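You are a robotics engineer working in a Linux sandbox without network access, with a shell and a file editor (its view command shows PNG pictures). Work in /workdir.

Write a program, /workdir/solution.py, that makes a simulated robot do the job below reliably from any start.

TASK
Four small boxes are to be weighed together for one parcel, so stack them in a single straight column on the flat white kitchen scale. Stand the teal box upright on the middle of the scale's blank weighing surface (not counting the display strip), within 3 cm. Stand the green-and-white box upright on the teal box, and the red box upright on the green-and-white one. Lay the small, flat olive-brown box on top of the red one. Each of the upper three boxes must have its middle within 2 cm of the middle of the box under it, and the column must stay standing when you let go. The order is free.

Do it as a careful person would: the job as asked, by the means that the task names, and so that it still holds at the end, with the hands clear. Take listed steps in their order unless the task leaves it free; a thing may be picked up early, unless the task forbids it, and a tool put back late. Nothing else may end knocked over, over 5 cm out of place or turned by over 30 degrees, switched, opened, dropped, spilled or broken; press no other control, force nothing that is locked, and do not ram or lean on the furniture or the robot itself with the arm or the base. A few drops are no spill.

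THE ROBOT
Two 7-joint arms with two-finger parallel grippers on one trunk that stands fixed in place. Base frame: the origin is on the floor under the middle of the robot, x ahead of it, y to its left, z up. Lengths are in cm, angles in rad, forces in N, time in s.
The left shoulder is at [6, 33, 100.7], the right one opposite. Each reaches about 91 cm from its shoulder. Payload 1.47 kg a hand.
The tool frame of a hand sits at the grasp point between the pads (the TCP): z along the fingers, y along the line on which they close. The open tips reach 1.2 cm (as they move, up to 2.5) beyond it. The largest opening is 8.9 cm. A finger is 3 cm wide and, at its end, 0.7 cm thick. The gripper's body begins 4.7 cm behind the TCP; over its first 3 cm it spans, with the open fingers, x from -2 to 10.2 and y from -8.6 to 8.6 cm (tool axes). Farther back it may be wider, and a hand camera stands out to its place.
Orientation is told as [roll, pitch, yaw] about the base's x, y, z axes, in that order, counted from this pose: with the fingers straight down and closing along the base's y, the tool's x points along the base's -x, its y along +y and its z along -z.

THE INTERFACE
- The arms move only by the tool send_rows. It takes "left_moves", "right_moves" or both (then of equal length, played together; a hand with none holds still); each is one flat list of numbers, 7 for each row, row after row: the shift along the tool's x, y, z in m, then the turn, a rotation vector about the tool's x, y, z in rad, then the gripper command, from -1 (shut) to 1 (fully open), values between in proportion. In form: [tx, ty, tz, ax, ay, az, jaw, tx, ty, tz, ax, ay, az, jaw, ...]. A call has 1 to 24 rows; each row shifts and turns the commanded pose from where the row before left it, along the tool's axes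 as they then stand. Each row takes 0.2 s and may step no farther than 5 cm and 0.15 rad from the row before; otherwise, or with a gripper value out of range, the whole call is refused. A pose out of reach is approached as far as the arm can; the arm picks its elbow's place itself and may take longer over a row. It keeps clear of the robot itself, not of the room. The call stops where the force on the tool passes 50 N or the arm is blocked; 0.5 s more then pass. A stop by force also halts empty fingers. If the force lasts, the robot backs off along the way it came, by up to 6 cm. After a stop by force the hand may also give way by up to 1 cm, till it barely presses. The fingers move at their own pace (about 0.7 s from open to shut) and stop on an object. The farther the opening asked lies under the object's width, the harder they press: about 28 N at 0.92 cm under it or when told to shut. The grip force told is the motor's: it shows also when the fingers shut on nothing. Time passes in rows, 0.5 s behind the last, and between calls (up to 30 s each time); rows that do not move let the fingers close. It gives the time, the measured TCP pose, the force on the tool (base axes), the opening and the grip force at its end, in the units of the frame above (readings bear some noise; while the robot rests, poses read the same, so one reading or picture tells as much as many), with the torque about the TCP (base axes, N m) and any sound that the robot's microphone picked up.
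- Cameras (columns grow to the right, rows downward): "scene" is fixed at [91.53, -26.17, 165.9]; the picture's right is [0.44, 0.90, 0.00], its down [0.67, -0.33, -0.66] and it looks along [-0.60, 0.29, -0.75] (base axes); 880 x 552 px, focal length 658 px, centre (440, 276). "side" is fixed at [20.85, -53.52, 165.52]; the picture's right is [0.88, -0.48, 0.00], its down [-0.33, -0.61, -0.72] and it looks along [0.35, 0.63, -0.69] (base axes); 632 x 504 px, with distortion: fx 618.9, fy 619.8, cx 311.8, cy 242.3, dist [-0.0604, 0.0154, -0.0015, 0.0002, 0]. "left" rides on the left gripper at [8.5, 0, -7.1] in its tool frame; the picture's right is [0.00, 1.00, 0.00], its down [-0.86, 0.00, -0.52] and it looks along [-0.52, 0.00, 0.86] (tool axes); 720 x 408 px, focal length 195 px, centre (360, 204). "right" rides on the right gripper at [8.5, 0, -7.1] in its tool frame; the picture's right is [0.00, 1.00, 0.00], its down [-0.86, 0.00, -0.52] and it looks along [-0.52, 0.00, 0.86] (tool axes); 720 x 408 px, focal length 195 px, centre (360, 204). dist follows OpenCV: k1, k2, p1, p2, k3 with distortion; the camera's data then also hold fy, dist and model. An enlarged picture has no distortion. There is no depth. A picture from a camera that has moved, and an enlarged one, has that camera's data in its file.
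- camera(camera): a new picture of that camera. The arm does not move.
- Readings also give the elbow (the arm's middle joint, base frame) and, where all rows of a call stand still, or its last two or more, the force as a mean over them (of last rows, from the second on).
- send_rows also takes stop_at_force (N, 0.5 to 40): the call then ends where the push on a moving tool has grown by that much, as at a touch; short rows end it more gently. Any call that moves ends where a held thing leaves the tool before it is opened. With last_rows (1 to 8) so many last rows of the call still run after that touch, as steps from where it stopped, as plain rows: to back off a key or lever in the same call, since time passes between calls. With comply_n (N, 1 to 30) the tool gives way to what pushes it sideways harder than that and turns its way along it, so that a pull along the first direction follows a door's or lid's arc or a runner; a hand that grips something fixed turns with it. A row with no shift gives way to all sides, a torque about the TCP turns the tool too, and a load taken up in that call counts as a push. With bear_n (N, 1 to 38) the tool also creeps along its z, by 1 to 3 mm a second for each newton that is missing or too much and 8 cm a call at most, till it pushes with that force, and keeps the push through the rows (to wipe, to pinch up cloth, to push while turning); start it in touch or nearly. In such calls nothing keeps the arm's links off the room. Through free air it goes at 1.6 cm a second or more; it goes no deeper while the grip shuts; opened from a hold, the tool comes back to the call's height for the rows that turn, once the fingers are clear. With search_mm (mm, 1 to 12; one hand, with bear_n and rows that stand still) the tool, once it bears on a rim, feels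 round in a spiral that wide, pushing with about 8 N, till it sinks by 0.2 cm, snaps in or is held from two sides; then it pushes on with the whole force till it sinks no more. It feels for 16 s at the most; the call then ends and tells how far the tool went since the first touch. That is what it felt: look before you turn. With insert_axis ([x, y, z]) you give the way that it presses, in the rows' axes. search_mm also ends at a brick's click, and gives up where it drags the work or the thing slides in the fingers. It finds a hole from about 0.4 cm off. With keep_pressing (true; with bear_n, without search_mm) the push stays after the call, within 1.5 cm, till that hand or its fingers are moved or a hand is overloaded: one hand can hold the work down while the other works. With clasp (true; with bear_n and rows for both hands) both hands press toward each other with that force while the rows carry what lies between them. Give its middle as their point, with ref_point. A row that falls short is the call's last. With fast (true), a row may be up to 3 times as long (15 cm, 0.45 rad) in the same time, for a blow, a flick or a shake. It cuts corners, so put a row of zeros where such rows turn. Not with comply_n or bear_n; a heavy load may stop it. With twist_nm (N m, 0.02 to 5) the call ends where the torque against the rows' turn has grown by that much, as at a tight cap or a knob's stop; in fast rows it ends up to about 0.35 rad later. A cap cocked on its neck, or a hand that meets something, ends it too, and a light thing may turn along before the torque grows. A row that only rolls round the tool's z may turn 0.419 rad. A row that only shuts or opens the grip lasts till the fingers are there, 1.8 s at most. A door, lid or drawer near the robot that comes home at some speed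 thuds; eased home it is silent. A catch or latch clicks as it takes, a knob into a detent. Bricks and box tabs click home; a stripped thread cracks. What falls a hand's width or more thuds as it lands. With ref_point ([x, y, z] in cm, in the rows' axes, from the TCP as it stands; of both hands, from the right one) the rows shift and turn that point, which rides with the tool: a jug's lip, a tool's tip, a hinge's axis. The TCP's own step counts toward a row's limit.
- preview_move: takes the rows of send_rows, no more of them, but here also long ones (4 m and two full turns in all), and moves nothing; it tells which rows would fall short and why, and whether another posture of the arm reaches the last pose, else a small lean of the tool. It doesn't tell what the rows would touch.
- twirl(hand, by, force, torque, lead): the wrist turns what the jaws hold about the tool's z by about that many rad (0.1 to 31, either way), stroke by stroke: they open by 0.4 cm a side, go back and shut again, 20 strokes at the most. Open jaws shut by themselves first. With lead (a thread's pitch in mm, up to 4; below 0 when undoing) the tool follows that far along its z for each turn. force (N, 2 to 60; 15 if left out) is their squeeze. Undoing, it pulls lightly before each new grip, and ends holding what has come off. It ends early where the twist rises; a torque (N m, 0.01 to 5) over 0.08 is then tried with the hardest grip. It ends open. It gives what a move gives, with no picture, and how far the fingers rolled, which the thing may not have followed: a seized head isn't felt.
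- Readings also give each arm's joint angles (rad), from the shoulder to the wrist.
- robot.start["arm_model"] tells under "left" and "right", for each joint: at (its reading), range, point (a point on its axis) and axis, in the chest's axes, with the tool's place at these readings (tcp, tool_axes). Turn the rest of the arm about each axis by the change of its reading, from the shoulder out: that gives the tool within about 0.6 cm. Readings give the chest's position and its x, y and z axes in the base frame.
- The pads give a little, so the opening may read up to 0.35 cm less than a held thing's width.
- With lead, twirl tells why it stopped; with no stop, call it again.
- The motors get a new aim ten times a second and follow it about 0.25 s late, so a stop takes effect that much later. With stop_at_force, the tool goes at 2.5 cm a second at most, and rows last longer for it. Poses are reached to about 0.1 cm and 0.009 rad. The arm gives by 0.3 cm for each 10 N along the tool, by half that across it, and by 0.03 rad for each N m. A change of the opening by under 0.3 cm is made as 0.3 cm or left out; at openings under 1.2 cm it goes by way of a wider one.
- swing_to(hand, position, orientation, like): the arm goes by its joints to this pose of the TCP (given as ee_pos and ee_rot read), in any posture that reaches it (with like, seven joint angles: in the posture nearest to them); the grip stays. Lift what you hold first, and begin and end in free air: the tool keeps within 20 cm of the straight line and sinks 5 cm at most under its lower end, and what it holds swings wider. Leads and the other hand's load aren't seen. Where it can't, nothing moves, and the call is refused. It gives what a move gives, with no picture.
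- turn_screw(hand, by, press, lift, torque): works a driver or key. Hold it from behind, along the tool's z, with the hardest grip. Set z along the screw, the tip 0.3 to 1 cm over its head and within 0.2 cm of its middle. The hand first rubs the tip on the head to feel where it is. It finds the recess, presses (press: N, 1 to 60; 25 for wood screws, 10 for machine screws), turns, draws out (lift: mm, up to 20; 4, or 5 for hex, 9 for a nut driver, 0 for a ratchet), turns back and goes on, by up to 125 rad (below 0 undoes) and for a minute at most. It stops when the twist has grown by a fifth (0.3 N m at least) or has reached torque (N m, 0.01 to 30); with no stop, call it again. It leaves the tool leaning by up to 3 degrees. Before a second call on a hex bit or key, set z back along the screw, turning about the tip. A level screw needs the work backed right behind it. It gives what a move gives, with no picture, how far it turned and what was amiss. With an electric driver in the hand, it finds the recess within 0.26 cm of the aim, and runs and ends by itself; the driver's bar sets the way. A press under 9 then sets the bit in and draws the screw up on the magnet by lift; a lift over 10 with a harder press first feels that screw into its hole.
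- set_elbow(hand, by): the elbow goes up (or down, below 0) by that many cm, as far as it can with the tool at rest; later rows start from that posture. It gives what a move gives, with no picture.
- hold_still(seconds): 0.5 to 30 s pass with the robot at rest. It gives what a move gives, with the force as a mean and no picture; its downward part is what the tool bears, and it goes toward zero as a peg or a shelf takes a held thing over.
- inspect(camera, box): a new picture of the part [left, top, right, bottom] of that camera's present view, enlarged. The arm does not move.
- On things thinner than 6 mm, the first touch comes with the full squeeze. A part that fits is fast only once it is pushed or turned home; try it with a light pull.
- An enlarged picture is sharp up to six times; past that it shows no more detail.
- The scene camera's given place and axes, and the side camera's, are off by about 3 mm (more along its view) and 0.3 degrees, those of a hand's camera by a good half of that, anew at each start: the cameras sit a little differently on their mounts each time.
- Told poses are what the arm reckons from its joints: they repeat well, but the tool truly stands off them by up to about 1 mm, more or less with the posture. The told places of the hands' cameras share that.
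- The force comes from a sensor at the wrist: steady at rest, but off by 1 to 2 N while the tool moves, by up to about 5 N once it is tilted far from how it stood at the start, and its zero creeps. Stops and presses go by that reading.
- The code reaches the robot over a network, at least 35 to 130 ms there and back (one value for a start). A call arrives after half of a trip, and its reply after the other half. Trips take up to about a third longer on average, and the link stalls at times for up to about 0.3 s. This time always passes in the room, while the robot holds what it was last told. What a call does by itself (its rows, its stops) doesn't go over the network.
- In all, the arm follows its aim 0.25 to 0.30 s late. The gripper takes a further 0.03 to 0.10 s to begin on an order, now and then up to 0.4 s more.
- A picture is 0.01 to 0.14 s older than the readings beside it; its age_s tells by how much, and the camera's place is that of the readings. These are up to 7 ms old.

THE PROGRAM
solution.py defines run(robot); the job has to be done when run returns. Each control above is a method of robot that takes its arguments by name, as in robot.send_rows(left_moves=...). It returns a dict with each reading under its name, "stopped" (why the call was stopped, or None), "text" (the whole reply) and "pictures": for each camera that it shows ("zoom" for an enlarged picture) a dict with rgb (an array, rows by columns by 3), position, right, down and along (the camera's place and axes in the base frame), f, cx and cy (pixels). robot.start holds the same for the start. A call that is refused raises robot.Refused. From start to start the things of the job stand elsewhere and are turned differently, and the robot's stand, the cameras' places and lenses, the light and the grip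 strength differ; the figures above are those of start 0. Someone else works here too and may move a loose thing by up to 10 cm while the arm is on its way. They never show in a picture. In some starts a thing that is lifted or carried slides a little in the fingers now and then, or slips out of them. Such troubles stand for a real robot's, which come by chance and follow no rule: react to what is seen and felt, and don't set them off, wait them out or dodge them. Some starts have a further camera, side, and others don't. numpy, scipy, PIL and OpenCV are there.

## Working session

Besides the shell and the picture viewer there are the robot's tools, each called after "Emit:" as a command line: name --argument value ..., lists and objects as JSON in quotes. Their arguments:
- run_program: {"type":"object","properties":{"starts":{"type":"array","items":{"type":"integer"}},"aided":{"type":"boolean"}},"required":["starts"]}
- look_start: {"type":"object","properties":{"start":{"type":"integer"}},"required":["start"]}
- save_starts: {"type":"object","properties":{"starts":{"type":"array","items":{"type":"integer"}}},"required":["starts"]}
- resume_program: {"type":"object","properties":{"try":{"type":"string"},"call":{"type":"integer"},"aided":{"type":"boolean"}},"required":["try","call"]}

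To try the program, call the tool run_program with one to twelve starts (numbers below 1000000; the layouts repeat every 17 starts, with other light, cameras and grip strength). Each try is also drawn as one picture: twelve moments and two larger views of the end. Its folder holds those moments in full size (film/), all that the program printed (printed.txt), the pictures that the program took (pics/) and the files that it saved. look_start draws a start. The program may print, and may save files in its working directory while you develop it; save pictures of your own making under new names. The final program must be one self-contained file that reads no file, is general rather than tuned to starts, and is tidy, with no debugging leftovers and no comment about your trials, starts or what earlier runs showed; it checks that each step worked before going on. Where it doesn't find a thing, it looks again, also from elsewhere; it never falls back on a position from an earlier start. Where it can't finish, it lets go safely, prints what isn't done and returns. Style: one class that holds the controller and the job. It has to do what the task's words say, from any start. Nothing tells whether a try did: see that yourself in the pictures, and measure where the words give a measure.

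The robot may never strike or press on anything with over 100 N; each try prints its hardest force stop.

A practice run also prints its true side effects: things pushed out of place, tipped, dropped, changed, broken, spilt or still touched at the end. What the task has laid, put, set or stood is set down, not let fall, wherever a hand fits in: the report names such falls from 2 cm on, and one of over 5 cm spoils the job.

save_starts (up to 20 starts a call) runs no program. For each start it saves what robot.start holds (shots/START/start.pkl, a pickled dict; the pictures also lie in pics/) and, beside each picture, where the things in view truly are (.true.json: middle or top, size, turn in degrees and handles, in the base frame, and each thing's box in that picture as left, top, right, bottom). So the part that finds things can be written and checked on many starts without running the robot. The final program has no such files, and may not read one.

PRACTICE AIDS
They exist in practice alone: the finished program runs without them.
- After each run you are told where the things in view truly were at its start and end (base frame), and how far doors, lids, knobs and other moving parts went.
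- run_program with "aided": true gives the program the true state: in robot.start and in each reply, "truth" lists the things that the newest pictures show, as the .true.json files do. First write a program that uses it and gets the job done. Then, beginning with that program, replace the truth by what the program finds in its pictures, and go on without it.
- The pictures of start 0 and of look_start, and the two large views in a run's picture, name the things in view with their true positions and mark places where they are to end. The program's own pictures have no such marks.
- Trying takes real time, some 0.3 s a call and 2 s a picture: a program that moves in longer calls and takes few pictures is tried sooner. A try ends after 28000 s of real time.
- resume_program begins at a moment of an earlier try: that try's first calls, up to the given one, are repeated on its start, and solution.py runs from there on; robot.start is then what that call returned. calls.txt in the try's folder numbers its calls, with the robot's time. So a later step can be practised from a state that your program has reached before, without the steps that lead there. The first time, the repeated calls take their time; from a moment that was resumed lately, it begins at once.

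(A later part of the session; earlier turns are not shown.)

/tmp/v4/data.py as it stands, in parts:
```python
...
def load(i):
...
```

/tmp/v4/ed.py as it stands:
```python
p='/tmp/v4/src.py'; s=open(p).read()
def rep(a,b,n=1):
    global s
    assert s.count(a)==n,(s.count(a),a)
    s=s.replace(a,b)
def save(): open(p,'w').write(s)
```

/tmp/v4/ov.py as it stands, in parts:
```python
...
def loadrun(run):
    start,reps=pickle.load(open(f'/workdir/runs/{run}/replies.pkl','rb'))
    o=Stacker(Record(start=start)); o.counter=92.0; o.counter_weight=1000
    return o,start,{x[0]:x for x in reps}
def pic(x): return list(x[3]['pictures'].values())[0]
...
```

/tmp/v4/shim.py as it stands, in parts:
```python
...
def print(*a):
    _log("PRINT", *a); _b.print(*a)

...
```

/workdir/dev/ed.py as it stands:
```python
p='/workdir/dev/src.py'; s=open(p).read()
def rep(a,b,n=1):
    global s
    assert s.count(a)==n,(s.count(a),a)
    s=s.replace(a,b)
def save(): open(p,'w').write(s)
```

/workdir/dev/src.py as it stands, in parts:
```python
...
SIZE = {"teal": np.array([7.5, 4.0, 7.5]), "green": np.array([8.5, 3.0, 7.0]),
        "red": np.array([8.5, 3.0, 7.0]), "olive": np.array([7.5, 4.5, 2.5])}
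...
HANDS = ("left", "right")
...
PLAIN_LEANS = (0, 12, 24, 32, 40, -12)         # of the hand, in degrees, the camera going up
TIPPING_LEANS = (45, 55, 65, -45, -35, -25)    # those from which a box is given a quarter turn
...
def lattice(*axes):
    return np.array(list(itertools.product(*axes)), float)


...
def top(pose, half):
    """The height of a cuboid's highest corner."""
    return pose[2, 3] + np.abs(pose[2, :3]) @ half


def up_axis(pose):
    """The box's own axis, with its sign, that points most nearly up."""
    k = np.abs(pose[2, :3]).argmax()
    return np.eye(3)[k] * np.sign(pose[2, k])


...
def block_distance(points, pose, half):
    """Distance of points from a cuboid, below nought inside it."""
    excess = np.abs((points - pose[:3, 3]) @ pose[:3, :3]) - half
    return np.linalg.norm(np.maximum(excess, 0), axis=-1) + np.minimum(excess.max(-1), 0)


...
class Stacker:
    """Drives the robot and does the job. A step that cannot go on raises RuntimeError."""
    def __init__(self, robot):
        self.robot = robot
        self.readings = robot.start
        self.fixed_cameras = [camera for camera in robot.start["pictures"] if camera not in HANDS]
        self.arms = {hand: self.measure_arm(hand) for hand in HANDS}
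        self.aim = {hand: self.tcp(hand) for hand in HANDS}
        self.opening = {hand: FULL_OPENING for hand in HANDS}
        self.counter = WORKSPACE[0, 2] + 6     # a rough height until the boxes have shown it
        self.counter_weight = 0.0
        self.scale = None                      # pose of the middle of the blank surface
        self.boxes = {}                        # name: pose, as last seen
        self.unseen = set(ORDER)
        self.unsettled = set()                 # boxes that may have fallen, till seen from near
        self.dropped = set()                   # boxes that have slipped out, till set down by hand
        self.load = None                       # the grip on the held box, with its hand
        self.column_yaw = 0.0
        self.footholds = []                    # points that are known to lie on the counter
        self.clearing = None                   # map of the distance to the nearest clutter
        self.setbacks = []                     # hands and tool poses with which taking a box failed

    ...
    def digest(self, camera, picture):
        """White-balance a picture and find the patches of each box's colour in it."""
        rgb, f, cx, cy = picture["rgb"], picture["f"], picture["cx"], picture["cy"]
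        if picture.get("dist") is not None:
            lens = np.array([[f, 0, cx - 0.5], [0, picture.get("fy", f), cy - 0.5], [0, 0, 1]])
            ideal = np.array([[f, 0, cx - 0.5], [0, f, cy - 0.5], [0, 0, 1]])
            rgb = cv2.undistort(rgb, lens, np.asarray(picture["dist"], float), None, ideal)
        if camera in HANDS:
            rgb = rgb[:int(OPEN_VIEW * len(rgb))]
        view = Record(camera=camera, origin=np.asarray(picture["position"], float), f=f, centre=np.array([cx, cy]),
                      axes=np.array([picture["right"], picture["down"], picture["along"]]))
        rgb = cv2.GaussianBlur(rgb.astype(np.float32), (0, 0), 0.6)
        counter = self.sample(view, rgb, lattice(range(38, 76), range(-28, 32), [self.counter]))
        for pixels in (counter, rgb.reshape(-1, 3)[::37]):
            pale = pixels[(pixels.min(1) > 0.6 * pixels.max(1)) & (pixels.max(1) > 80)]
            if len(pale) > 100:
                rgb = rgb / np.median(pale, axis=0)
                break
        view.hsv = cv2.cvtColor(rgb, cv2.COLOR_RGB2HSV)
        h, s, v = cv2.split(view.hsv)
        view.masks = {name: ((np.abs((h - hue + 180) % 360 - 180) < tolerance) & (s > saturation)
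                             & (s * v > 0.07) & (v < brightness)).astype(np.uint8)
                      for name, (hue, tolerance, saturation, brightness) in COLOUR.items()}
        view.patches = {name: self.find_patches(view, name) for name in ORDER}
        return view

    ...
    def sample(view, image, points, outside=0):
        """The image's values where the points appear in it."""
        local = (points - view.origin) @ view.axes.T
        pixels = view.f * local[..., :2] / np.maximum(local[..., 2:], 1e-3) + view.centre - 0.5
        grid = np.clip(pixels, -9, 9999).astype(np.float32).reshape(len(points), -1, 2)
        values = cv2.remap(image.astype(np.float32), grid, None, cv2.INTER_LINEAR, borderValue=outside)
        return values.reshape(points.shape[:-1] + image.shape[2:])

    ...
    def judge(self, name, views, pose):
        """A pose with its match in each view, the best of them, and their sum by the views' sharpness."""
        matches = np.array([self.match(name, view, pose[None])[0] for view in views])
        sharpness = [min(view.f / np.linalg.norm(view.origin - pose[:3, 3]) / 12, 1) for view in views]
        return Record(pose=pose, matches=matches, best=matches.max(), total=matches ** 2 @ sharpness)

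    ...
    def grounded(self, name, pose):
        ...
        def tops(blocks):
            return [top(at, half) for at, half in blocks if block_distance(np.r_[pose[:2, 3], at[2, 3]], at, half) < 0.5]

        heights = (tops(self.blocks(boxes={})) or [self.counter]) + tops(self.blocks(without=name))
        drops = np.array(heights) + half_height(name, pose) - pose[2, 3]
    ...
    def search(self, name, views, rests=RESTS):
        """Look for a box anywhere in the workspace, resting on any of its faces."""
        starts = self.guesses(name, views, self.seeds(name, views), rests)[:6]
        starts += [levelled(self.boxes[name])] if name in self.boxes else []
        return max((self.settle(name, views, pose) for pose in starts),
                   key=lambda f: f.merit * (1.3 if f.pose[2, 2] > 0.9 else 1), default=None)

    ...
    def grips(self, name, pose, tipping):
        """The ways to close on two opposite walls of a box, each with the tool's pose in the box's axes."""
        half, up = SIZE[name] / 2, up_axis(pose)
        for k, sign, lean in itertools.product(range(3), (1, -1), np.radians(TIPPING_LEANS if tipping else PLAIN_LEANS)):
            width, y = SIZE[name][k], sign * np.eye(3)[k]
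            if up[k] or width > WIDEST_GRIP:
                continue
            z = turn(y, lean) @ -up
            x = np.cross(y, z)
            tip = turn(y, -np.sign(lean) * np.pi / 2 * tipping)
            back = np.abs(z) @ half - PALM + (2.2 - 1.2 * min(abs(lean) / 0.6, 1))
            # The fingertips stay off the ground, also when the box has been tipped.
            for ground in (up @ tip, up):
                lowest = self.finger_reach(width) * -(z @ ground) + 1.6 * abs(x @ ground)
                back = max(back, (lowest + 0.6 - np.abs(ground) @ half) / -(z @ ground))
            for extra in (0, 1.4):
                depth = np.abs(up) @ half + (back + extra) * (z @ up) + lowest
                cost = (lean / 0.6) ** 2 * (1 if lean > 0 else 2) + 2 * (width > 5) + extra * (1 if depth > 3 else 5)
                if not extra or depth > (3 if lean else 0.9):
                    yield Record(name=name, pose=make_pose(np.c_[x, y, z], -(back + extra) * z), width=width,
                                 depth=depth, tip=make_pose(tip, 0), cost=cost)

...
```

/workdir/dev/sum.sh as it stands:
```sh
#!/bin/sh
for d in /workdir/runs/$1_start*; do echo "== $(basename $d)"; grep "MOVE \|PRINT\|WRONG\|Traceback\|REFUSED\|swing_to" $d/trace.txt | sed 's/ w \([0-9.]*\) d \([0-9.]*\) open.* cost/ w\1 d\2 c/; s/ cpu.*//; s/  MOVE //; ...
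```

View /workdir/dev/m1.png

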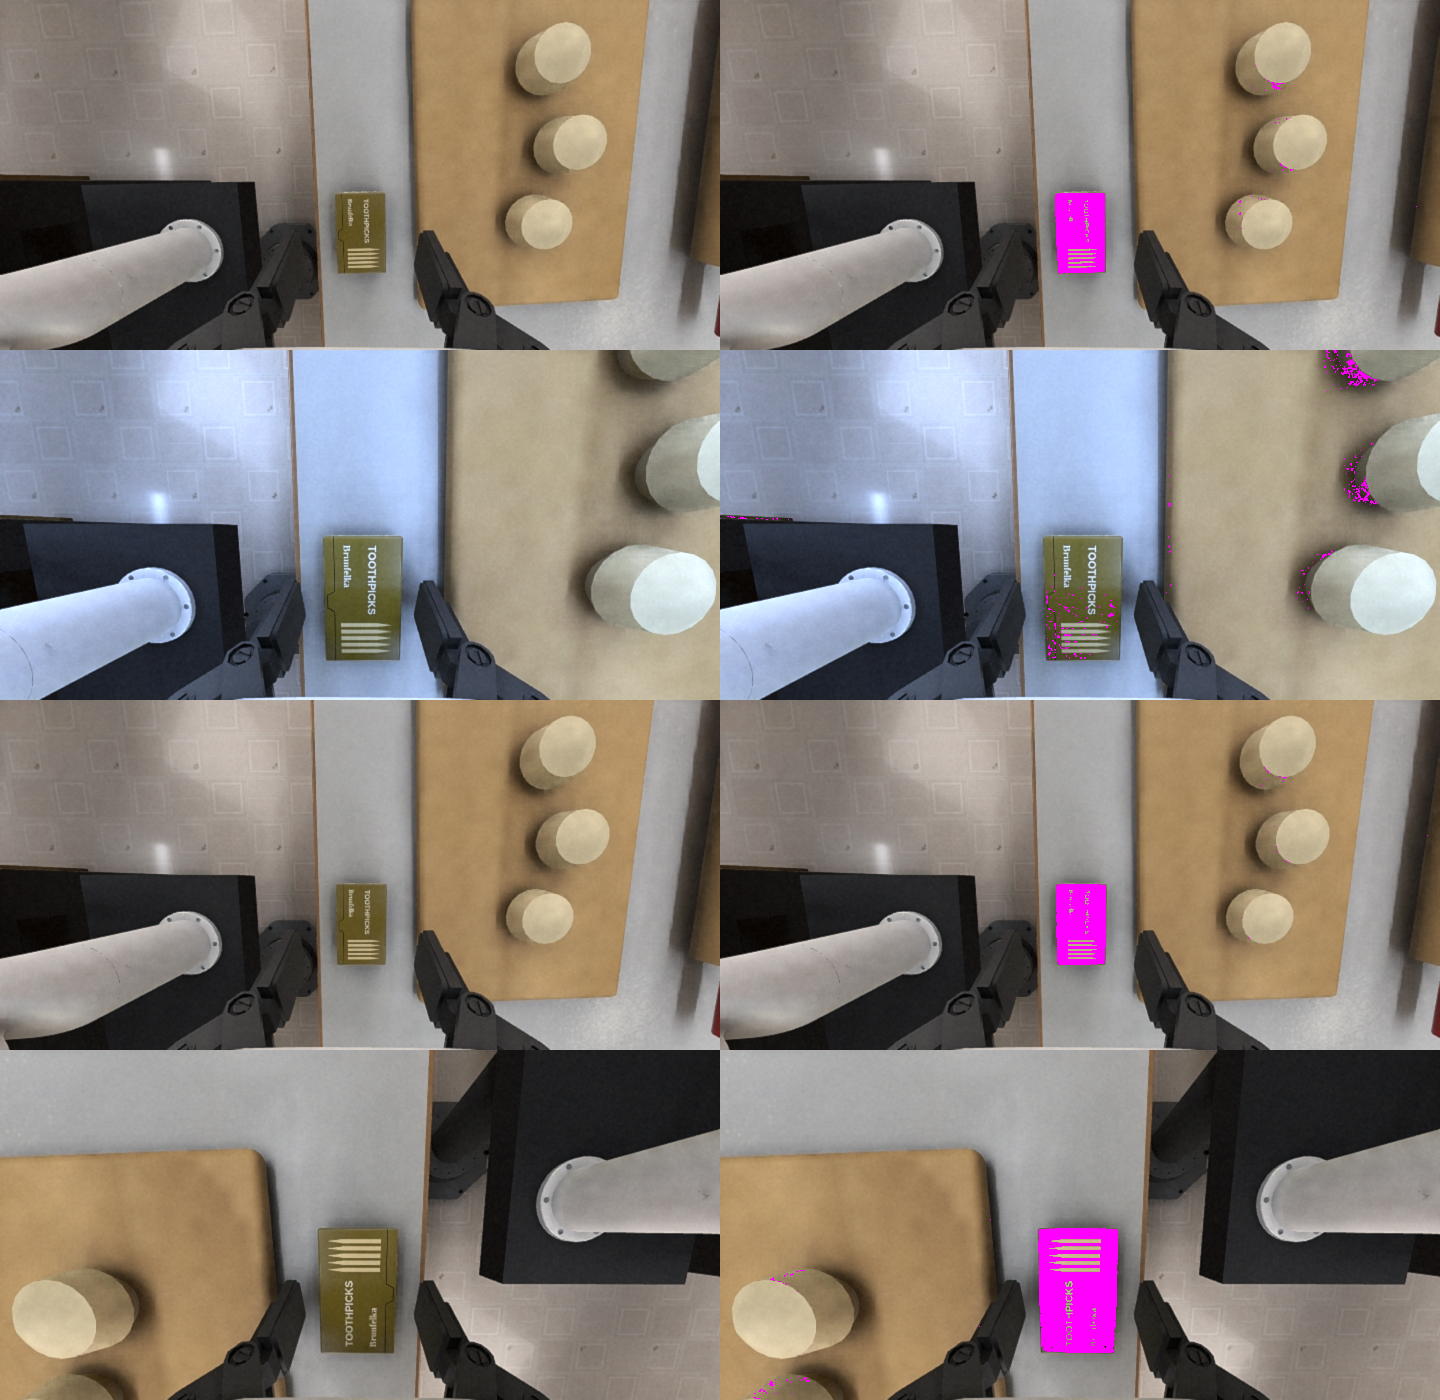

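```bash
cd /workdir; cat > dev/t_white.py <<'E'
import sys,glob; sys.path.insert(0,'/workdir/dev')
from ov import *
for d in sorted(glob.glob('/workdir/runs/014_*')):
    run=d.split('/')[-1]
    o,start,R=loadrun(run); W={}
    for n,x in sorted(R.items()):
        if x[1]=='camera' and x[2]['camera'] in HANDS:
            p=pic(x); v=Record(origin=np.array(p['position']),f=p['f'],centre=np.array([p['cx'],p['cy']]),axes=np.array([p['right'],p['down'],p['along']]))
            rgb=cv2.GaussianBlur(p['rgb'][:350].astype(np.float32),(0,0),.6)
            c=o.sample(v,rgb,lattice(range(38, 76), range(-28, 32), [92]))
            pale = c[(c.min(1) > 0.6 * c.max(1)) & (c.max(1) > 80)]
            w=np.median(pale,0) if len(pale)>100 else np.full(3,np.nan)
            W.setdefault(x[2]['camera'],[]).append([len(pale),w[1],w[0]/w[1],w[2]/w[1]])
    for h,w in W.items():
        w=np.array(w); print(run,h,len(w),'few',(w[:,0]<=100).sum(),(w[:,0]<=400).sum(),'G',np.nanmin(w[:,1]).round(),np.nanmax(w[:,1]).round(),'r',np.array([np.nanmin(w[:,2]),np.nanmax(w[:,2])]).round(3).tolist(),'b',np.array([np.nanmin(w[:,3]),np.nanmax(w[:,3])]).round(3).tolist())
E
python dev/t_white.py
```

```text
014_start300 right 15 few 0 0 G 168.0 212.0 r [0.93, 0.943] b [1.013, 1.044]
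014_start300 left 5 few 0 0 G 186.0 200.0 r [0.976, 0.982] b [1.016, 1.026]
014_start301 right 16 few 0 1 G 187.0 238.0 r [1.009, 1.031] b [0.971, 0.989]
014_start302 right 8 few 0 0 G 163.0 224.0 r [1.008, 1.015] b [1.004, 1.012]
014_start302 left 8 few 0 0 G 144.0 200.0 r [0.993, 1.008] b [0.978, 0.992]
014_start303 right 16 few 0 1 G 154.0 180.0 r [1.005, 1.02] b [0.96, 1.008]
014_start304 right 16 few 0 0 G 146.0 194.0 r [0.976, 0.999] b [1.034, 1.052]
014_start305 right 12 few 0 1 G 143.0 194.0 r [0.996, 1.016] b [1.015, 1.033]
014_start305 left 4 few 0 0 G 192.0 201.0 r [0.88, 0.892] b [1.102, 1.112]
014_start306 right 12 few 0 0 G 177.0 219.0 r [0.942, 0.976] b [0.99, 1.007]
014_start306 left 9 few 0 0 G 185.0 222.0 r [0.97, 0.988] b [0.982, 0.995]
014_start307 right 7 few 0 0 G 144.0 178.0 r [0.979, 0.988] b [0.981, 0.989]
014_start307 left 13 few 2 2 G 147.0 192.0 r [0.975, 0.988] b [0.981, 0.993]
014_start308 right 8 few 0 1 G 202.0 219.0 r [1.008, 1.017] b [0.912, 0.926]
014_start308 left 8 few 0 0 G 183.0 216.0 r [1.001, 1.019] b [0.921, 0.931]
014_start309 right 17 few 0 0 G 144.0 194.0 r [0.996, 1.024] b [0.981, 0.999]
014_start309 left 6 few 0 0 G 185.0 216.0 r [1.033, 1.04] b [0.973, 0.978]
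014_start310 right 2 few 0 0 G 162.0 174.0 r [0.962, 0.964] b [1.048, 1.049]
014_start310 left 23 few 2 5 G 142.0 180.0 r [0.94, 0.961] b [1.042, 1.062]
014_start316 left 21 few 0 0 G 163.0 205.0 r [0.997, 1.004] b [1.03, 1.038]
```

```bash
cd /workdir; cp dev/src.py dev/src_v5.py; python - <<'E'
import sys; sys.path.insert(0,'dev')
from ed import *
rep('''        for pixels in (counter, rgb.reshape(-1, 3)[::37]):
            pale = pixels[(pixels.min(1) > 0.6 * pixels.max(1)) & (pixels.max(1) > 80)]
            if len(pale) > 100:
                rgb = rgb / np.median(pale, axis=0)
                break
        view.hsv = cv2.cvtColor(rgb, cv2.COLOR_RGB2HSV)
''','''        pale = counter[(counter.min(1) > 0.6 * counter.max(1)) & (counter.max(1) > 80)]
        if len(pale) > 250:
            self.whites[camera] = np.median(pale, axis=0)
        view.hsv = cv2.cvtColor(rgb / self.whites.get(camera, 180.0), cv2.COLOR_RGB2HSV)
''')
rep('''        self.counter_weight = 0.0
''','''        self.counter_weight = 0.0
        self.whites = {}                       # camera: the counter's colour, as last seen by it
''')
save()
E
cat dev/t_start.py; python - <<'E'
import sys,pickle,glob; sys.path.insert(0,'/workdir/dev')
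from ov import *
mins={}
for f in sorted(glob.glob('/workdir/shots/*/start.pkl')):
    s=pickle.load(open(f,'rb')); o=Stacker(Record(start=s))
    for c,p in s['pictures'].items():
        o.digest(c,p); mins.setdefault(c,[]).append(c in o.whites)
print({c:(len(v),sum(v)) for c,v in mins.items()})
o,start,R=loadrun('014_start310')
for c,p in start['pictures'].items(): o.digest(c,p)
for n in (102,107,110,135):
    st=R[n][4]
    o.boxes=dict(st['boxes']); o.scale=st.get('scale'); o.counter=st.get('counter',92); o.load=None
    v=o.digest(R[n][2]['camera'],pic(R[n])); k=o.boxes['olive']
    print(n,o.judge('olive',[v],k).best)
E
```

```text
import sys,time; sys.path.insert(0,'/workdir/dev')
import data
from src import *
np.set_printoptions(precision=2,suppress=True,linewidth=200)
noside='ns' in sys.argv
E=[];C=[];S=[]
for i in range(57):
    s,tr=data.load(i); o=Stacker(Record(start=s)); t=time.time()
    views=[o.digest(c,p) for c,p in s['pictures'].items() if not(noside and c=='side')]
    o.take_in(views)
    C.append(o.counter-92); msg=''
    for n in ORDER:
        if n not in o.boxes: msg+=f' {n} missing'; continue
        e=o.boxes[n][:3,3]-tr[n][:3,3]; dy=np.degrees(wrap(2*(np.arctan2(o.boxes[n][1,0],o.boxes[n][0,0])-np.arctan2(tr[n][1,0],tr[n][0,0])))/2)
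        E.append(np.r_[e,dy])
        if np.linalg.norm(e[:2])>0.9 or abs(dy)>8 or o.boxes[n][2,2]<0.9 or n in o.unsettled: msg+=f' {n} {e} {dy:.0f} up{o.boxes[n][2,2]:.1f} {n in o.unsettled}'
    if o.scale is None: msg+=' noscale'
    else:
        e=o.scale[:3,3]-tr['pan'][:3,3]; S.append(e)
        if np.linalg.norm(e[:2])>1: msg+=f' scale {e}'
    if msg: print(i,len(views),f'{C[-1]:.2f}',msg)
E=np.array(E);S=np.array(S)
print('counter',np.mean(C),np.std(C),np.min(C),np.max(C)); print('box',E.mean(0),E.std(0),np.abs(E).max(0)); print('scale',S.mean(0),S.std(0),np.abs(S).max(0), time.time()-t)
{'scene': (57, 57), 'right': (57, 57), 'left': (57, 57), 'side': (57, 57)}
102 0.92209991226868
107 0.9965724160587199
110 0.9999999896356112
135 0.9999999952070553
```

```bash
cd /workdir; python - <<'E'
import sys; sys.path.insert(0,'dev')
from ed import *
rep('''        pale = counter[(counter.min(1) > 0.6 * counter.max(1)) & (counter.max(1) > 80)]
''','''        tint = counter / self.whites.get(camera, 180.0)
        pale = counter[(tint.min(1) > 0.65 * tint.max(1)) & (counter.max(1) > 80)]
''')
save()
E
(python dev/t_start.py > dev/o1.txt 2>&1 &  python dev/t_start.py ns > dev/o2.txt 2>&1; wait); cat dev/o1.txt; echo; cat dev/o2.txt; python -m pyflakes dev/src.py; awk 'length>120{print FILENAME": "FNR": "length}' dev/src.py; cat dev/mk.sh dev/sum.sh
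```

```text
15 4 -0.29  olive [ 0.13  0.92 -0.24] -2 up1.0 False
55 4 -0.74  olive [-0.27  1.5  -0.69] -1 up1.0 False
counter -0.3550758152258256 0.19585163533457242 -0.746703655897619 0.2487942956880005
box [ 0.09  0.12 -0.33 -0.03] [0.23 0.25 0.2  1.  ] [0.87 1.5  0.75 3.6 ]
scale [ 0.1   0.06 -0.36] [0.2  0.17 0.2 ] [0.47 0.33 0.75] 2.3478355407714844

1 3 -0.86  olive [ 0.37  0.85 -0.81] -0 up1.0 False
3 3 -0.78  red [ 0.9  -0.11 -0.78] -1 up1.0 False
9 3 -0.43  olive [ 0.15  0.91 -0.38] -2 up1.0 False
11 3 -0.28  teal [-1.09 -0.58 -0.23] -1 up1.0 False
14 3 -0.89  olive [ 0.01  0.96 -0.84] -0 up1.0 False
15 3 -0.49  green [-0.28  0.95 -0.49] -0 up1.0 False red [-0.94  1.85 -0.49] 2 up1.0 False olive [-0.62  1.06 -0.44] -0 up1.0 False
26 3 -0.76  red [ 0.91  0.56 -0.76] 0 up1.0 False olive [ 0.41  1.23 -0.71] 2 up1.0 False
29 3 -0.37  olive [ 0.2   1.93 -0.32] -1 up1.0 False
32 3 -0.20  olive [-0.79  0.5  -0.15] 4 up1.0 False
33 3 -0.26  olive [-0.15  1.06 -0.21] -1 up1.0 False
46 3 -0.12  olive [-1.71  0.92 -0.07] -1 up1.0 False
49 3 0.28  olive [-1.46  0.06  0.33] 3 up1.0 False
55 3 -0.64  olive [-0.2   1.24 -0.59] -2 up1.0 False
counter -0.4230650939556157 0.22986637295304405 -0.8912531723757127 0.28073997744610324
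box [ 0.15  0.15 -0.4   0.05] [0.38 0.35 0.23 1.23] [1.71 1.93 0.89 4.44]
scale [ 0.17  0.01 -0.42] [0.23 0.19 0.23] [0.53 0.33 0.89] 1.7881975173950195
dev/src.py: 407: 121
dev/src.py: 969: 121
#!/bin/sh
cd /workdir
if [ "$1" = clean ]; then cp dev/src.py solution.py; else cat dev/src.py dev/shim.py > solution.py; fi
python3 -m py_compile solution.py && echo built
#!/bin/sh
for d in /workdir/runs/$1_start*; do echo "== $(basename $d)"; grep "MOVE \|PRINT\|WRONG\|Traceback\|REFUSED\|swing_to" $d/trace.txt | sed 's/ w \([0-9.]*\) d \([0-9.]*\) open.* cost/ w\1 d\2 c/; s/ cpu.*//; s/  MOVE //; s/up\[.*yaw/yaw/' | cut -c1-${2:-130} | uniq; done
python3.13: No module named pyflakes
```

```bash
cd /workdir; python - <<'E'
import sys; sys.path.insert(0,'dev')
from ed import *
rep('''            return [top(at, half) for at, half in blocks if block_distance(np.r_[pose[:2, 3], at[2, 3]], at, half) < 0.5]
''','''            return [top(at, half) for at, half in blocks
                    if block_distance(np.r_[pose[:2, 3], at[2, 3]], at, half) < 0.5]
''')
rep('''        half, up = SIZE[name] / 2, up_axis(pose)
        for k, sign, lean in itertools.product(range(3), (1, -1), np.radians(TIPPING_LEANS if tipping else PLAIN_LEANS)):
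''','''        half, up = SIZE[name] / 2, up_axis(pose)
        leans = np.radians(TIPPING_LEANS if tipping else PLAIN_LEANS)
        for k, sign, lean in itertools.product(range(3), (1, -1), leans):
''')
save()
E
python - <<'E'
import ast,re
s=open('/workdir/dev/src.py').read(); t=ast.parse(s)
names=[n.name for n in ast.walk(t) if isinstance(n,ast.FunctionDef)]+[x.id for n in t.body if isinstance(n,ast.Assign) for x in ast.walk(n.targets[0]) if isinstance(x,ast.Name)]
print([n for n in names if len(re.findall(r'\b'+n+r'\b',s))<2])
for f in ast.walk(t):
    if isinstance(f,ast.FunctionDef):
        st={x.id for x in ast.walk(f) if isinstance(x,ast.Name) and isinstance(x.ctx,ast.Store)}|{a.arg for a in f.args.args}
        ld={x.id for x in ast.walk(f) if isinstance(x,ast.Name) and isinstance(x.ctx,ast.Load)}
        if st-ld-{'_'}: print(f.name,st-ld)
print([l for l in s.split('\n') if re.search(r'truth|open\(|pickle|start [0-9]|trial|TODO',l)])
E
sh dev/mk.sh clean; wc -l solution.py; cmp solution.py dev/src.py && echo same
```

```text
['__init__']
[]
built
1385 solution.py
same
```

Emit:
run_program --starts '[311,312,313,314,315,317,318,319,320,321,322,323]'

```text
start 311: the program ran to its end; ended at 176 s after 108 calls; force stops 0; side effects: none; picture: runs/015_start311/film.png
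truly, at the start (base frame, cm): jar lid box middle [52.6, 2.3, 95.7], turned -90.0 degrees; kitchen scale pan top [55.2, -14.0, 93.8], turned 90.0 degrees; jelly powder box middle [65.2, 1.4, 95.5], turned -90.0 degrees; jelly powder box middle [68.0, 19.5, 95.5], turned 0.0 degrees; toothpick box middle [54.5, 20.6, 93.2], turned -90.0 degrees; kitchen scale middle [57.0, -14.0, 92.9], turned 90.0 degrees; kitchen scale tare button middle [65.6, -8.5, 93.9], slid to -0.0 (shut 0.0, open 0.2); chilled dough ball middle [60.0, 37.0, 95.2], turned -90.0 degrees
truly, at the end (base frame, cm): jar lid box middle [55.6, -13.9, 97.5], turned 135.0 degrees; jelly powder box middle [55.1, -13.5, 104.8], turned -45.0 degrees; jelly powder box middle [55.0, -13.4, 111.8], turned -45.0 degrees; toothpick box middle [55.0, -13.3, 116.5], turned -45.0 degrees; teaspoon middle [50.0, 65.0, 92.3], turned -20.0 degrees; dinner bun middle [54.2, 93.9, 94.5]; chilled dough ball middle [60.0, 50.0, 95.2], turned -90.0 degrees; baking sheet middle [60.0, 99.0, 93.0], turned 0.0 degrees; dinner bun middle [66.0, 94.5, 94.2]; pastry board middle [60.0, 43.0, 92.8], turned -88.0 degrees; chilled dough ball middle [62.0, 43.5, 95.2], turned -90.0 degrees
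truly, parts that move: kitchen scale tare button slides from 0 (shut) to 2 (open) mm: -0 at the start, -0 to -0 on the way, -0 at the end
Done: the four boxes stand in one column on the scale.

start 312: the program ran to its end; ended at 210 s after 140 calls; force stops 0; side effects: none; picture: runs/015_start312/film.png
truly, at the start (base frame, cm): jar lid box middle [66.6, -1.8, 95.7], turned -90.0 degrees; kitchen scale pan top [50.2, -19.0, 93.8], turned 90.0 degrees; jelly powder box middle [59.4, -2.8, 95.5], turned -90.0 degrees; jelly powder box middle [61.6, 11.0, 95.5], turned 0.0 degrees; toothpick box middle [47.8, 9.1, 93.2], turned -90.0 degrees; chilled dough ball middle [55.0, 32.0, 95.2], turned -90.0 degrees; kitchen scale middle [52.0, -19.0, 92.9], turned 90.0 degrees; chilled dough ball middle [57.0, 38.5, 95.2], turned -90.0 degrees; pastry board middle [55.0, 38.0, 92.8], turned -88.0 degrees; kitchen scale tare button middle [60.6, -13.5, 93.9], slid to -0.0 (shut 0.0, open 0.2); chilled dough ball middle [55.0, 45.0, 95.2], turned -90.0 degrees
truly, at the end (base frame, cm): jar lid box middle [50.0, -18.7, 97.5], turned 0.0 degrees; kitchen scale pan top [50.2, -19.0, 93.8], turned 90.0 degrees; jelly powder box middle [50.1, -18.9, 104.8], turned -180.0 degrees; jelly powder box middle [50.0, -18.9, 111.8], turned 0.0 degrees; toothpick box middle [49.7, -18.9, 116.5], turned -1.0 degrees; teaspoon middle [45.0, 60.0, 92.3], turned -20.0 degrees; dinner bun middle [49.2, 88.9, 94.5]; dinner bun middle [48.8, 98.9, 94.3]; baking sheet middle [55.0, 94.0, 93.0], turned 0.0 degrees; dinner bun middle [61.0, 89.5, 94.2]; chilled dough ball middle [55.0, 45.0, 95.2], turned -90.0 degrees; dinner bun middle [60.9, 99.1, 94.4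]; pastry board middle [55.0, 38.0, 92.8], turned -88.0 degrees; chilled dough ball middle [57.0, 38.5, 95.2], turned -90.0 degrees
truly, parts that move: kitchen scale tare button slides from 0 (shut) to 2 (open) mm: -0 at the start, -0 to -0 on the way, -0 at the end
The olive box has slipped out of the fingers.
Done: the four boxes stand in one column on the scale.

start 313: the program ran to its end; ended at 167 s after 111 calls; force stops 0; side effects: none; picture: runs/015_start313/film.png
truly, at the start (base frame, cm): jar lid box middle [41.8, -2.0, 95.7], turned -90.0 degrees; kitchen scale pan top [50.2, -19.0, 93.8], turned 90.0 degrees; jelly powder box middle [58.4, 3.0, 95.5], turned -90.0 degrees; jelly powder box middle [62.0, 16.5, 95.5], turned 0.0 degrees; toothpick box middle [53.0, 15.6, 93.2], turned -90.0 degrees; chilled dough ball middle [55.0, 32.0, 95.2], turned -90.0 degrees; chilled dough ball middle [57.0, 38.5, 95.2], turned -90.0 degrees; pastry board middle [55.0, 38.0, 92.8], turned -88.0 degrees; kitchen scale middle [52.0, -19.0, 92.9], turned 90.0 degrees; chilled dough ball middle [55.0, 45.0, 95.2], turned -90.0 degrees; kitchen scale tare button middle [60.6, -13.5, 93.9], slid to -0.0 (shut 0.0, open 0.2)
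truly, at the end (base frame, cm): jar lid box middle [50.5, -18.7, 97.5], turned 180.0 degrees; kitchen scale pan top [50.2, -19.0, 93.8], turned 90.0 degrees; jelly powder box middle [50.5, -18.7, 104.8], turned -180.0 degrees; jelly powder box middle [51.1, -18.8, 111.8], turned 1.0 degrees; toothpick box middle [50.3, -18.7, 116.5], turned 0.0 degrees; teaspoon middle [45.0, 60.0, 92.3], turned -20.0 degrees; dinner bun middle [49.2, 88.9, 94.5]; baking sheet middle [55.0, 94.0, 93.0], turned 0.0 degrees; chilled dough ball middle [55.0, 45.0, 95.2], turned -90.0 degrees; pastry board middle [55.0, 38.0, 92.8], turned -88.0 degrees; chilled dough ball middle [57.0, 38.5, 95.2], turned -90.0 degrees
truly, parts that move: kitchen scale tare button slides from 0 (shut) to 2 (open) mm: -0 at the start, -0 to -0 on the way, -0 at the end
Done: the four boxes stand in one column on the scale.

start 314: the program ran to its end; ended at 187 s after 113 calls; force stops 0; side effects: none; picture: runs/015_start314/film.png
truly, at the start (base frame, cm): jar lid box middle [42.9, 10.5, 95.7], turned -90.0 degrees; kitchen scale pan top [55.2, -19.0, 93.8], turned 90.0 degrees; jelly powder box middle [58.8, -3.6, 95.5], turned -90.0 degrees; jelly powder box middle [68.8, 14.6, 95.5], turned 0.0 degrees; toothpick box middle [53.7, 16.7, 93.2], turned -90.0 degrees; kitchen scale middle [57.0, -19.0, 92.9], turned 90.0 degrees; kitchen scale tare button middle [65.6, -13.5, 93.9], slid to -0.0 (shut 0.0, open 0.2); chilled dough ball middle [60.0, 32.0, 95.2], turned -90.0 degrees
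truly, at the end (base frame, cm): jar lid box middle [55.4, -19.0, 97.5], turned 135.0 degrees; kitchen scale pan top [55.2, -19.0, 93.8], turned 90.0 degrees; jelly powder box middle [55.4, -18.9, 104.8], turned 135.0 degrees; jelly powder box middle [55.1, -19.1, 111.8], turned -45.0 degrees; toothpick box middle [54.8, -19.0, 116.5], turned 135.0 degrees; teaspoon middle [50.0, 60.0, 92.3], turned -20.0 degrees; dinner bun middle [54.2, 88.9, 94.5]; dinner bun middle [53.8, 98.9, 94.3]; baking sheet middle [60.0, 94.0, 93.0], turned 0.0 degrees; dinner bun middle [66.0, 89.5, 94.2]; chilled dough ball middle [60.0, 45.0, 95.2], turned -90.0 degrees; dinner bun middle [65.9, 99.1, 94.4]
truly, parts that move: kitchen scale tare button slides from 0 (shut) to 2 (open) mm: -0 at the start, -0 to -0 on the way, -0 at the end
Done: the four boxes stand in one column on the scale.

start 315: the program ran to its end; ended at 167 s after 105 calls; force stops 0; side effects: none; picture: runs/015_start315/film.png
truly, at the start (base frame, cm): jar lid box middle [37.2, -17.5, 95.7], turned -90.0 degrees; kitchen scale pan top [50.2, -19.0, 93.8], turned 90.0 degrees; jelly powder box middle [64.4, 1.6, 95.5], turned -90.0 degrees; jelly powder box middle [59.2, 17.7, 95.5], turned 0.0 degrees; toothpick box middle [42.7, 10.5, 93.2], turned -90.0 degrees; kitchen scale middle [52.0, -19.0, 92.9], turned 90.0 degrees; kitchen scale tare button middle [60.6, -13.5, 93.9], slid to -0.0 (shut 0.0, open 0.2); chilled dough ball middle [55.0, 32.0, 95.2], turned -90.0 degrees; stirring spoon middle [43.5, 36.0, 160.3], turned 170.0 degrees; chilled dough ball middle [57.0, 38.5, 95.2], turned -90.0 degrees; pastry board middle [55.0, 38.0, 92.8], turned -88.0 degrees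; chilled dough ball middle [55.0, 45.0, 95.2], turned -90.0 degrees
truly, at the end (base frame, cm): jar lid box middle [50.8, -18.9, 97.5], turned 180.0 degrees; kitchen scale pan top [50.2, -19.0, 93.8], turned 90.0 degrees; jelly powder box middle [50.7, -19.1, 104.8], turned -180.0 degrees; jelly powder box middle [50.3, -19.1, 111.8], turned 0.0 degrees; toothpick box middle [50.8, -19.1, 116.5], turned 0.0 degrees; teaspoon middle [45.0, 60.0, 92.3], turned -20.0 degrees; dinner bun middle [49.2, 88.9, 94.5]; baking sheet middle [55.0, 94.0, 93.0], turned 0.0 degrees; dinner bun middle [61.0, 89.5, 94.2]; chilled dough ball middle [55.0, 45.0, 95.2], turned -90.0 degrees; pastry board middle [55.0, 38.0, 92.8], turned -88.0 degrees; chilled dough ball middle [57.0, 38.5, 95.2], turned -90.0 degrees
truly, parts that move: kitchen scale tare button slides from 0 (shut) to 2 (open) mm: -0 at the start, -0 to -0 on the way, -0 at the end
Done: the four boxes stand in one column on the scale.

start 317: the program ran to its end; ended at 174 s after 107 calls; force stops 0; side effects: none; picture: runs/015_start317/film.png
truly, at the start (base frame, cm): jar lid box middle [38.3, 3.8, 95.7], turned -90.0 degrees; kitchen scale pan top [50.2, -14.0, 93.8], turned 90.0 degrees; jelly powder box middle [56.7, 0.1, 95.5], turned -90.0 degrees; jelly powder box middle [61.8, 12.6, 95.5], turned 0.0 degrees; toothpick box middle [49.2, 16.2, 93.2], turned -90.0 degrees; kitchen scale middle [52.0, -14.0, 92.9], turned 90.0 degrees; chilled dough ball middle [55.0, 37.0, 95.2], turned -90.0 degrees
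truly, at the end (base frame, cm): jar lid box middle [50.1, -14.0, 97.5], turned -180.0 degrees; kitchen scale pan top [50.2, -14.0, 93.8], turned 90.0 degrees; jelly powder box middle [50.0, -14.0, 104.8], turned -180.0 degrees; jelly powder box middle [49.6, -14.0, 111.8], turned 0.0 degrees; toothpick box middle [49.4, -14.0, 116.5], turned 0.0 degrees; teaspoon middle [45.0, 65.0, 92.3], turned -20.0 degrees; dinner bun middle [49.1, 93.9, 94.5]; chilled dough ball middle [55.0, 50.0, 95.2], turned -90.0 degrees; baking sheet middle [55.0, 99.0, 93.0], turned 0.0 degrees; dinner bun middle [61.0, 94.5, 94.2]; pastry board middle [55.0, 43.0, 92.8], turned -88.0 degrees; chilled dough ball middle [57.0, 43.5, 95.2], turned -90.0 degrees; chilled dough ball middle [55.0, 37.0, 95.2], turned -90.0 degrees; dinner bun middle [60.9, 104.1, 94.4]
truly, parts that move: kitchen scale tare button slides from 0 (shut) to 2 (open) mm: -0 at the start, -0 to -0 on the way, -0 at the end
Done: the four boxes stand in one column on the scale.

start 318: the program ran to its end; ended at 182 s after 106 calls; force stops 0; side effects: none; picture: runs/015_start318/film.png
truly, at the start (base frame, cm): jar lid box middle [45.8, -1.6, 95.7], turned -90.0 degrees; kitchen scale pan top [45.2, -19.0, 93.8], turned 90.0 degrees; jelly powder box middle [58.3, -2.1, 95.5], turned -90.0 degrees; jelly powder box middle [56.9, 7.4, 95.5], turned 0.0 degrees; toothpick box middle [34.5, 28.1, 93.2], turned -91.0 degrees; chilled dough ball middle [50.0, 32.0, 95.2], turned -90.0 degrees; kitchen scale middle [47.0, -19.0, 92.9], turned 90.0 degrees; chilled dough ball middle [52.0, 38.5, 95.2], turned -90.0 degrees; pastry board middle [50.0, 38.0, 92.8], turned -88.0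 degrees; kitchen scale tare button middle [55.6, -13.5, 93.9], slid to -0.0 (shut 0.0, open 0.2); chilled dough ball middle [50.0, 45.0, 95.2], turned -90.0 degrees
truly, at the end (base frame, cm): jar lid box middle [45.1, -19.0, 97.5], turned -180.0 degrees; kitchen scale pan top [45.2, -19.0, 93.8], turned 90.0 degrees; jelly powder box middle [45.0, -18.9, 104.8], turned 180.0 degrees; jelly powder box middle [44.9, -18.9, 111.8], turned 0.0 degrees; toothpick box middle [45.3, -18.9, 116.5], turned -180.0 degrees; teaspoon middle [40.0, 60.0, 92.3], turned -20.0 degrees; baking sheet middle [50.0, 94.0, 93.0], turned 0.0 degrees; dinner bun middle [56.0, 89.5, 94.2]; chilled dough ball middle [50.0, 45.0, 95.2], turned -90.0 degrees; chilled dough ball middle [52.0, 38.5, 95.2], turned -90.0 degrees; pastry board middle [50.0, 38.0, 92.8], turned -88.0 degrees
truly, parts that move: kitchen scale tare button slides from 0 (shut) to 2 (open) mm: -0 at the start, -0 to -0 on the way, -0 at the end
Done: the four boxes stand in one column on the scale.

start 319: the program ran to its end; ended at 221 s after 132 calls; force stops 0; side effects: none; picture: runs/015_start319/film.png
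truly, at the start (base frame, cm): jar lid box middle [54.5, 2.6, 95.7], turned -90.0 degrees; kitchen scale pan top [55.2, -14.0, 93.8], turned 90.0 degrees; jelly powder box middle [71.5, 6.6, 95.5], turned -90.0 degrees; jelly powder box middle [66.6, 23.6, 95.5], turned 0.0 degrees; toothpick box middle [45.2, 22.3, 93.2], turned -90.0 degrees; kitchen scale middle [57.0, -14.0, 92.9], turned 90.0 degrees; kitchen scale tare button middle [65.6, -8.5, 93.9], slid to -0.0 (shut 0.0, open 0.2); chilled dough ball middle [60.0, 37.0, 95.2], turned -90.0 degrees; pastry board middle [60.0, 43.0, 92.8], turned -88.0 degrees; chilled dough ball middle [62.0, 43.5, 95.2], turned -90.0 degrees
truly, at the end (base frame, cm): jar lid box middle [55.5, -14.2, 97.5], turned -31.0 degrees; kitchen scale pan top [55.2, -14.0, 93.8], turned 90.0 degrees; jelly powder box middle [55.3, -14.0, 104.8], turned -31.0 degrees; jelly powder box middle [55.0, -13.8, 111.8], turned -31.0 degrees; toothpick box middle [54.8, -13.8, 116.5], turned 149.0 degrees; teaspoon middle [50.0, 65.0, 92.3], turned -20.0 degrees; dinner bun middle [54.1, 93.9, 94.5]; chilled dough ball middle [60.0, 50.0, 95.2], turned -90.0 degrees; dinner bun middle [53.8, 103.9, 94.3]; baking sheet middle [60.0, 99.0, 93.0], turned 0.0 degrees; dinner bun middle [66.0, 94.5, 94.2]; pastry board middle [60.0, 43.0, 92.8], turned -88.0 degrees; chilled dough ball middle [62.0, 43.5, 95.2], turned -90.0 degrees
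truly, parts that move: kitchen scale tare button slides from 0 (shut) to 2 (open) mm: -0 at the start, -0 to -0 on the way, -0 at the end
Things are not as they were last seen; planning again.
Done: the four boxes stand in one column on the scale.

start 320: the program ran to its end; ended at 443 s after 287 calls; force stops 0; side effects: none; picture: runs/015_start320/film.png
truly, at the start (base frame, cm): jar lid box middle [38.7, -1.9, 95.7], turned -90.0 degrees; kitchen scale pan top [50.2, -19.0, 93.8], turned 90.0 degrees; jelly powder box middle [55.5, -0.9, 95.5], turned -90.0 degrees; jelly powder box middle [64.4, 13.5, 95.5], turned 0.0 degrees; toothpick box middle [38.0, 23.8, 93.2], turned -90.0 degrees; kitchen scale middle [52.0, -19.0, 92.9], turned 90.0 degrees; chilled dough ball middle [55.0, 32.0, 95.2], turned -90.0 degrees; kitchen scale tare button middle [60.6, -13.5, 93.9], slid to -0.0 (shut 0.0, open 0.2); chilled dough ball middle [57.0, 38.5, 95.2], turned -90.0 degrees; pastry board middle [55.0, 38.0, 92.8], turned -88.0 degrees; stirring spoon middle [43.5, 36.0, 160.3], turned 170.0 degrees; chilled dough ball middle [55.0, 45.0, 95.2], turned -90.0 degrees
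truly, at the end (base frame, cm): jar lid box middle [50.0, -19.2, 97.5], turned -180.0 degrees; kitchen scale pan top [50.2, -19.0, 93.8], turned 90.0 degrees; jelly powder box middle [49.6, -19.2, 104.8], turned -180.0 degrees; jelly powder box middle [49.7, -19.3, 111.8], turned 1.0 degrees; toothpick box middle [49.7, -19.1, 116.5], turned -179.0 degrees; teaspoon middle [45.0, 60.0, 92.3], turned -20.0 degrees; dinner bun middle [49.2, 88.9, 94.5]; dinner bun middle [48.8, 98.9, 94.3]; baking sheet middle [55.0, 94.0, 93.0], turned 0.0 degrees; dinner bun middle [61.0, 89.5, 94.2]; chilled dough ball middle [55.0, 45.0, 95.2], turned -90.0 degrees; dinner bun middle [60.9, 99.1, 94.4]; pastry board middle [55.0, 38.0, 92.8], turned -88.0 degrees; chilled dough ball middle [57.0, 38.5, 95.2], turned -90.0 degrees
truly, parts that move: kitchen scale tare button slides from 0 (shut) to 2 (open) mm: -0 at the start, -0 to -0 on the way, -0 at the end
The green box has slipped out of the fingers.
The green box has slipped out of the fingers.
The green box has slipped out of the fingers.
The green box has slipped out of the fingers.
Leaving the olive box for another look: the fingers met something on the way down.
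Done: the four boxes stand in one column on the scale.

start 321: the program ran to its end; ended at 170 s after 104 calls; force stops 0; side effects: none; picture: runs/015_start321/film.png
truly, at the start (base frame, cm): jar lid box middle [42.7, -20.0, 95.7], turned -90.0 degrees; kitchen scale pan top [55.2, -19.0, 93.8], turned 90.0 degrees; jelly powder box middle [61.3, -3.0, 95.5], turned -90.0 degrees; jelly powder box middle [63.3, 11.5, 95.5], turned 0.0 degrees; toothpick box middle [42.6, 14.2, 93.2], turned -90.0 degrees; kitchen scale middle [57.0, -19.0, 92.9], turned 90.0 degrees; chilled dough ball middle [60.0, 32.0, 95.2], turned -90.0 degrees; kitchen scale tare button middle [65.6, -13.5, 93.9], slid to -0.0 (shut 0.0, open 0.2); pastry board middle [60.0, 38.0, 92.8], turned -88.0 degrees; chilled dough ball middle [62.0, 38.5, 95.2], turned -90.0 degrees
truly, at the end (base frame, cm): jar lid box middle [55.1, -19.1, 97.5], turned 179.0 degrees; kitchen scale pan top [55.2, -19.0, 93.8], turned 90.0 degrees; jelly powder box middle [55.1, -19.0, 104.8], turned 179.0 degrees; jelly powder box middle [54.9, -19.1, 111.8], turned -1.0 degrees; toothpick box middle [55.1, -19.0, 116.5], turned 179.0 degrees; teaspoon middle [50.0, 60.0, 92.3], turned -20.0 degrees; baking sheet middle [60.0, 94.0, 93.0], turned 0.0 degrees; dinner bun middle [66.0, 89.5, 94.2]; chilled dough ball middle [60.0, 45.0, 95.2], turned -90.0 degrees
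truly, parts that move: kitchen scale tare button slides from 0 (shut) to 2 (open) mm: -0 at the start, -0 to -0 on the way, -0 at the end
Done: the four boxes stand in one column on the scale.

start 322: the program ran to its end; ended at 194 s after 111 calls; force stops 0; side effects: none; picture: runs/015_start322/film.png
truly, at the start (base frame, cm): jar lid box middle [43.3, 10.3, 95.7], turned -90.0 degrees; kitchen scale pan top [50.2, -14.0, 93.8], turned 90.0 degrees; jelly powder box middle [53.1, 1.8, 95.5], turned -90.0 degrees; jelly powder box middle [61.6, 15.8, 95.5], turned 0.0 degrees; toothpick box middle [38.5, 24.0, 93.2], turned -90.0 degrees; kitchen scale middle [52.0, -14.0, 92.9], turned 90.0 degrees; kitchen scale tare button middle [60.6, -8.5, 93.9], slid to -0.0 (shut 0.0, open 0.2); chilled dough ball middle [55.0, 37.0, 95.2], turned -90.0 degrees; chilled dough ball middle [57.0, 43.5, 95.2], turned -90.0 degrees; pastry board middle [55.0, 43.0, 92.8], turned -88.0 degrees
truly, at the end (base frame, cm): jar lid box middle [50.6, -14.0, 97.5], turned 179.0 degrees; kitchen scale pan top [50.2, -14.0, 93.8], turned 90.0 degrees; jelly powder box middle [50.7, -13.9, 104.8], turned 179.0 degrees; jelly powder box middle [49.9, -14.1, 111.8], turned -1.0 degrees; toothpick box middle [50.1, -14.0, 116.5], turned 179.0 degrees; teaspoon middle [45.0, 65.0, 92.3], turned -20.0 degrees; dinner bun middle [49.2, 93.9, 94.5]; chilled dough ball middle [55.0, 50.0, 95.2], turned -90.0 degrees; baking sheet middle [55.0, 99.0, 93.0], turned 0.0 degrees; dinner bun middle [61.0, 94.5, 94.2]; pastry board middle [55.0, 43.0, 92.8], turned -88.0 degrees; chilled dough ball middle [57.0, 43.5, 95.2], turned -90.0 degrees; chilled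 dough ball middle [55.0, 37.0, 95.2], turned -90.0 degrees; dinner bun middle [60.9, 104.1, 94.4]
truly, parts that move: kitchen scale tare button slides from 0 (shut) to 2 (open) mm: -0 at the start, -0 to -0 on the way, -0 at the end
Done: the four boxes stand in one column on the scale.

start 323: the program ran to its end; ended at 179 s after 109 calls; force stops 0; side effects: none; picture: runs/015_start323/film.png
truly, at the start (base frame, cm): jar lid box middle [55.4, -3.8, 95.7], turned -90.0 degrees; kitchen scale pan top [50.2, -19.0, 93.8], turned 90.0 degrees; jelly powder box middle [61.1, 8.4, 95.5], turned -90.0 degrees; jelly powder box middle [47.9, 16.0, 95.5], turned 0.0 degrees; toothpick box middle [49.0, 9.1, 93.2], turned -90.0 degrees; kitchen scale middle [52.0, -19.0, 92.9], turned 90.0 degrees; kitchen scale tare button middle [60.6, -13.5, 93.9], slid to -0.0 (shut 0.0, open 0.2); chilled dough ball middle [55.0, 32.0, 95.2], turned -90.0 degrees; chilled dough ball middle [57.0, 38.5, 95.2], turned -90.0 degrees; pastry board middle [55.0, 38.0, 92.8], turned -88.0 degrees; chilled dough ball middle [55.0, 45.0, 95.2], turned -90.0 degrees
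truly, at the end (base frame, cm): jar lid box middle [50.7, -19.0, 97.5], turned -180.0 degrees; kitchen scale pan top [50.2, -19.0, 93.8], turned 90.0 degrees; jelly powder box middle [50.1, -19.1, 104.8], turned -180.0 degrees; jelly powder box middle [50.2, -19.1, 111.8], turned 0.0 degrees; toothpick box middle [50.6, -19.0, 116.5], turned 0.0 degrees; teaspoon middle [45.0, 60.0, 92.3], turned -20.0 degrees; dinner bun middle [49.2, 88.9, 94.5]; dinner bun middle [48.8, 98.9, 94.3]; baking sheet middle [55.0, 94.0, 93.0], turned 0.0 degrees; dinner bun middle [61.0, 89.5, 94.2]; chilled dough ball middle [55.0, 45.0, 95.2], turned -90.0 degrees; dinner bun middle [60.9, 99.1, 94.4]; pastry board middle [55.0, 38.0, 92.8], turned -88.0 degrees; chilled dough ball middle [57.0, 38.5, 95.2], turned -90.0 degrees
truly, parts that move: kitchen scale tare button slides from 0 (shut) to 2 (open) mm: -0 at the start, -0 to -0 on the way, -0 at the end
Done: the four boxes stand in one column on the scale.
```

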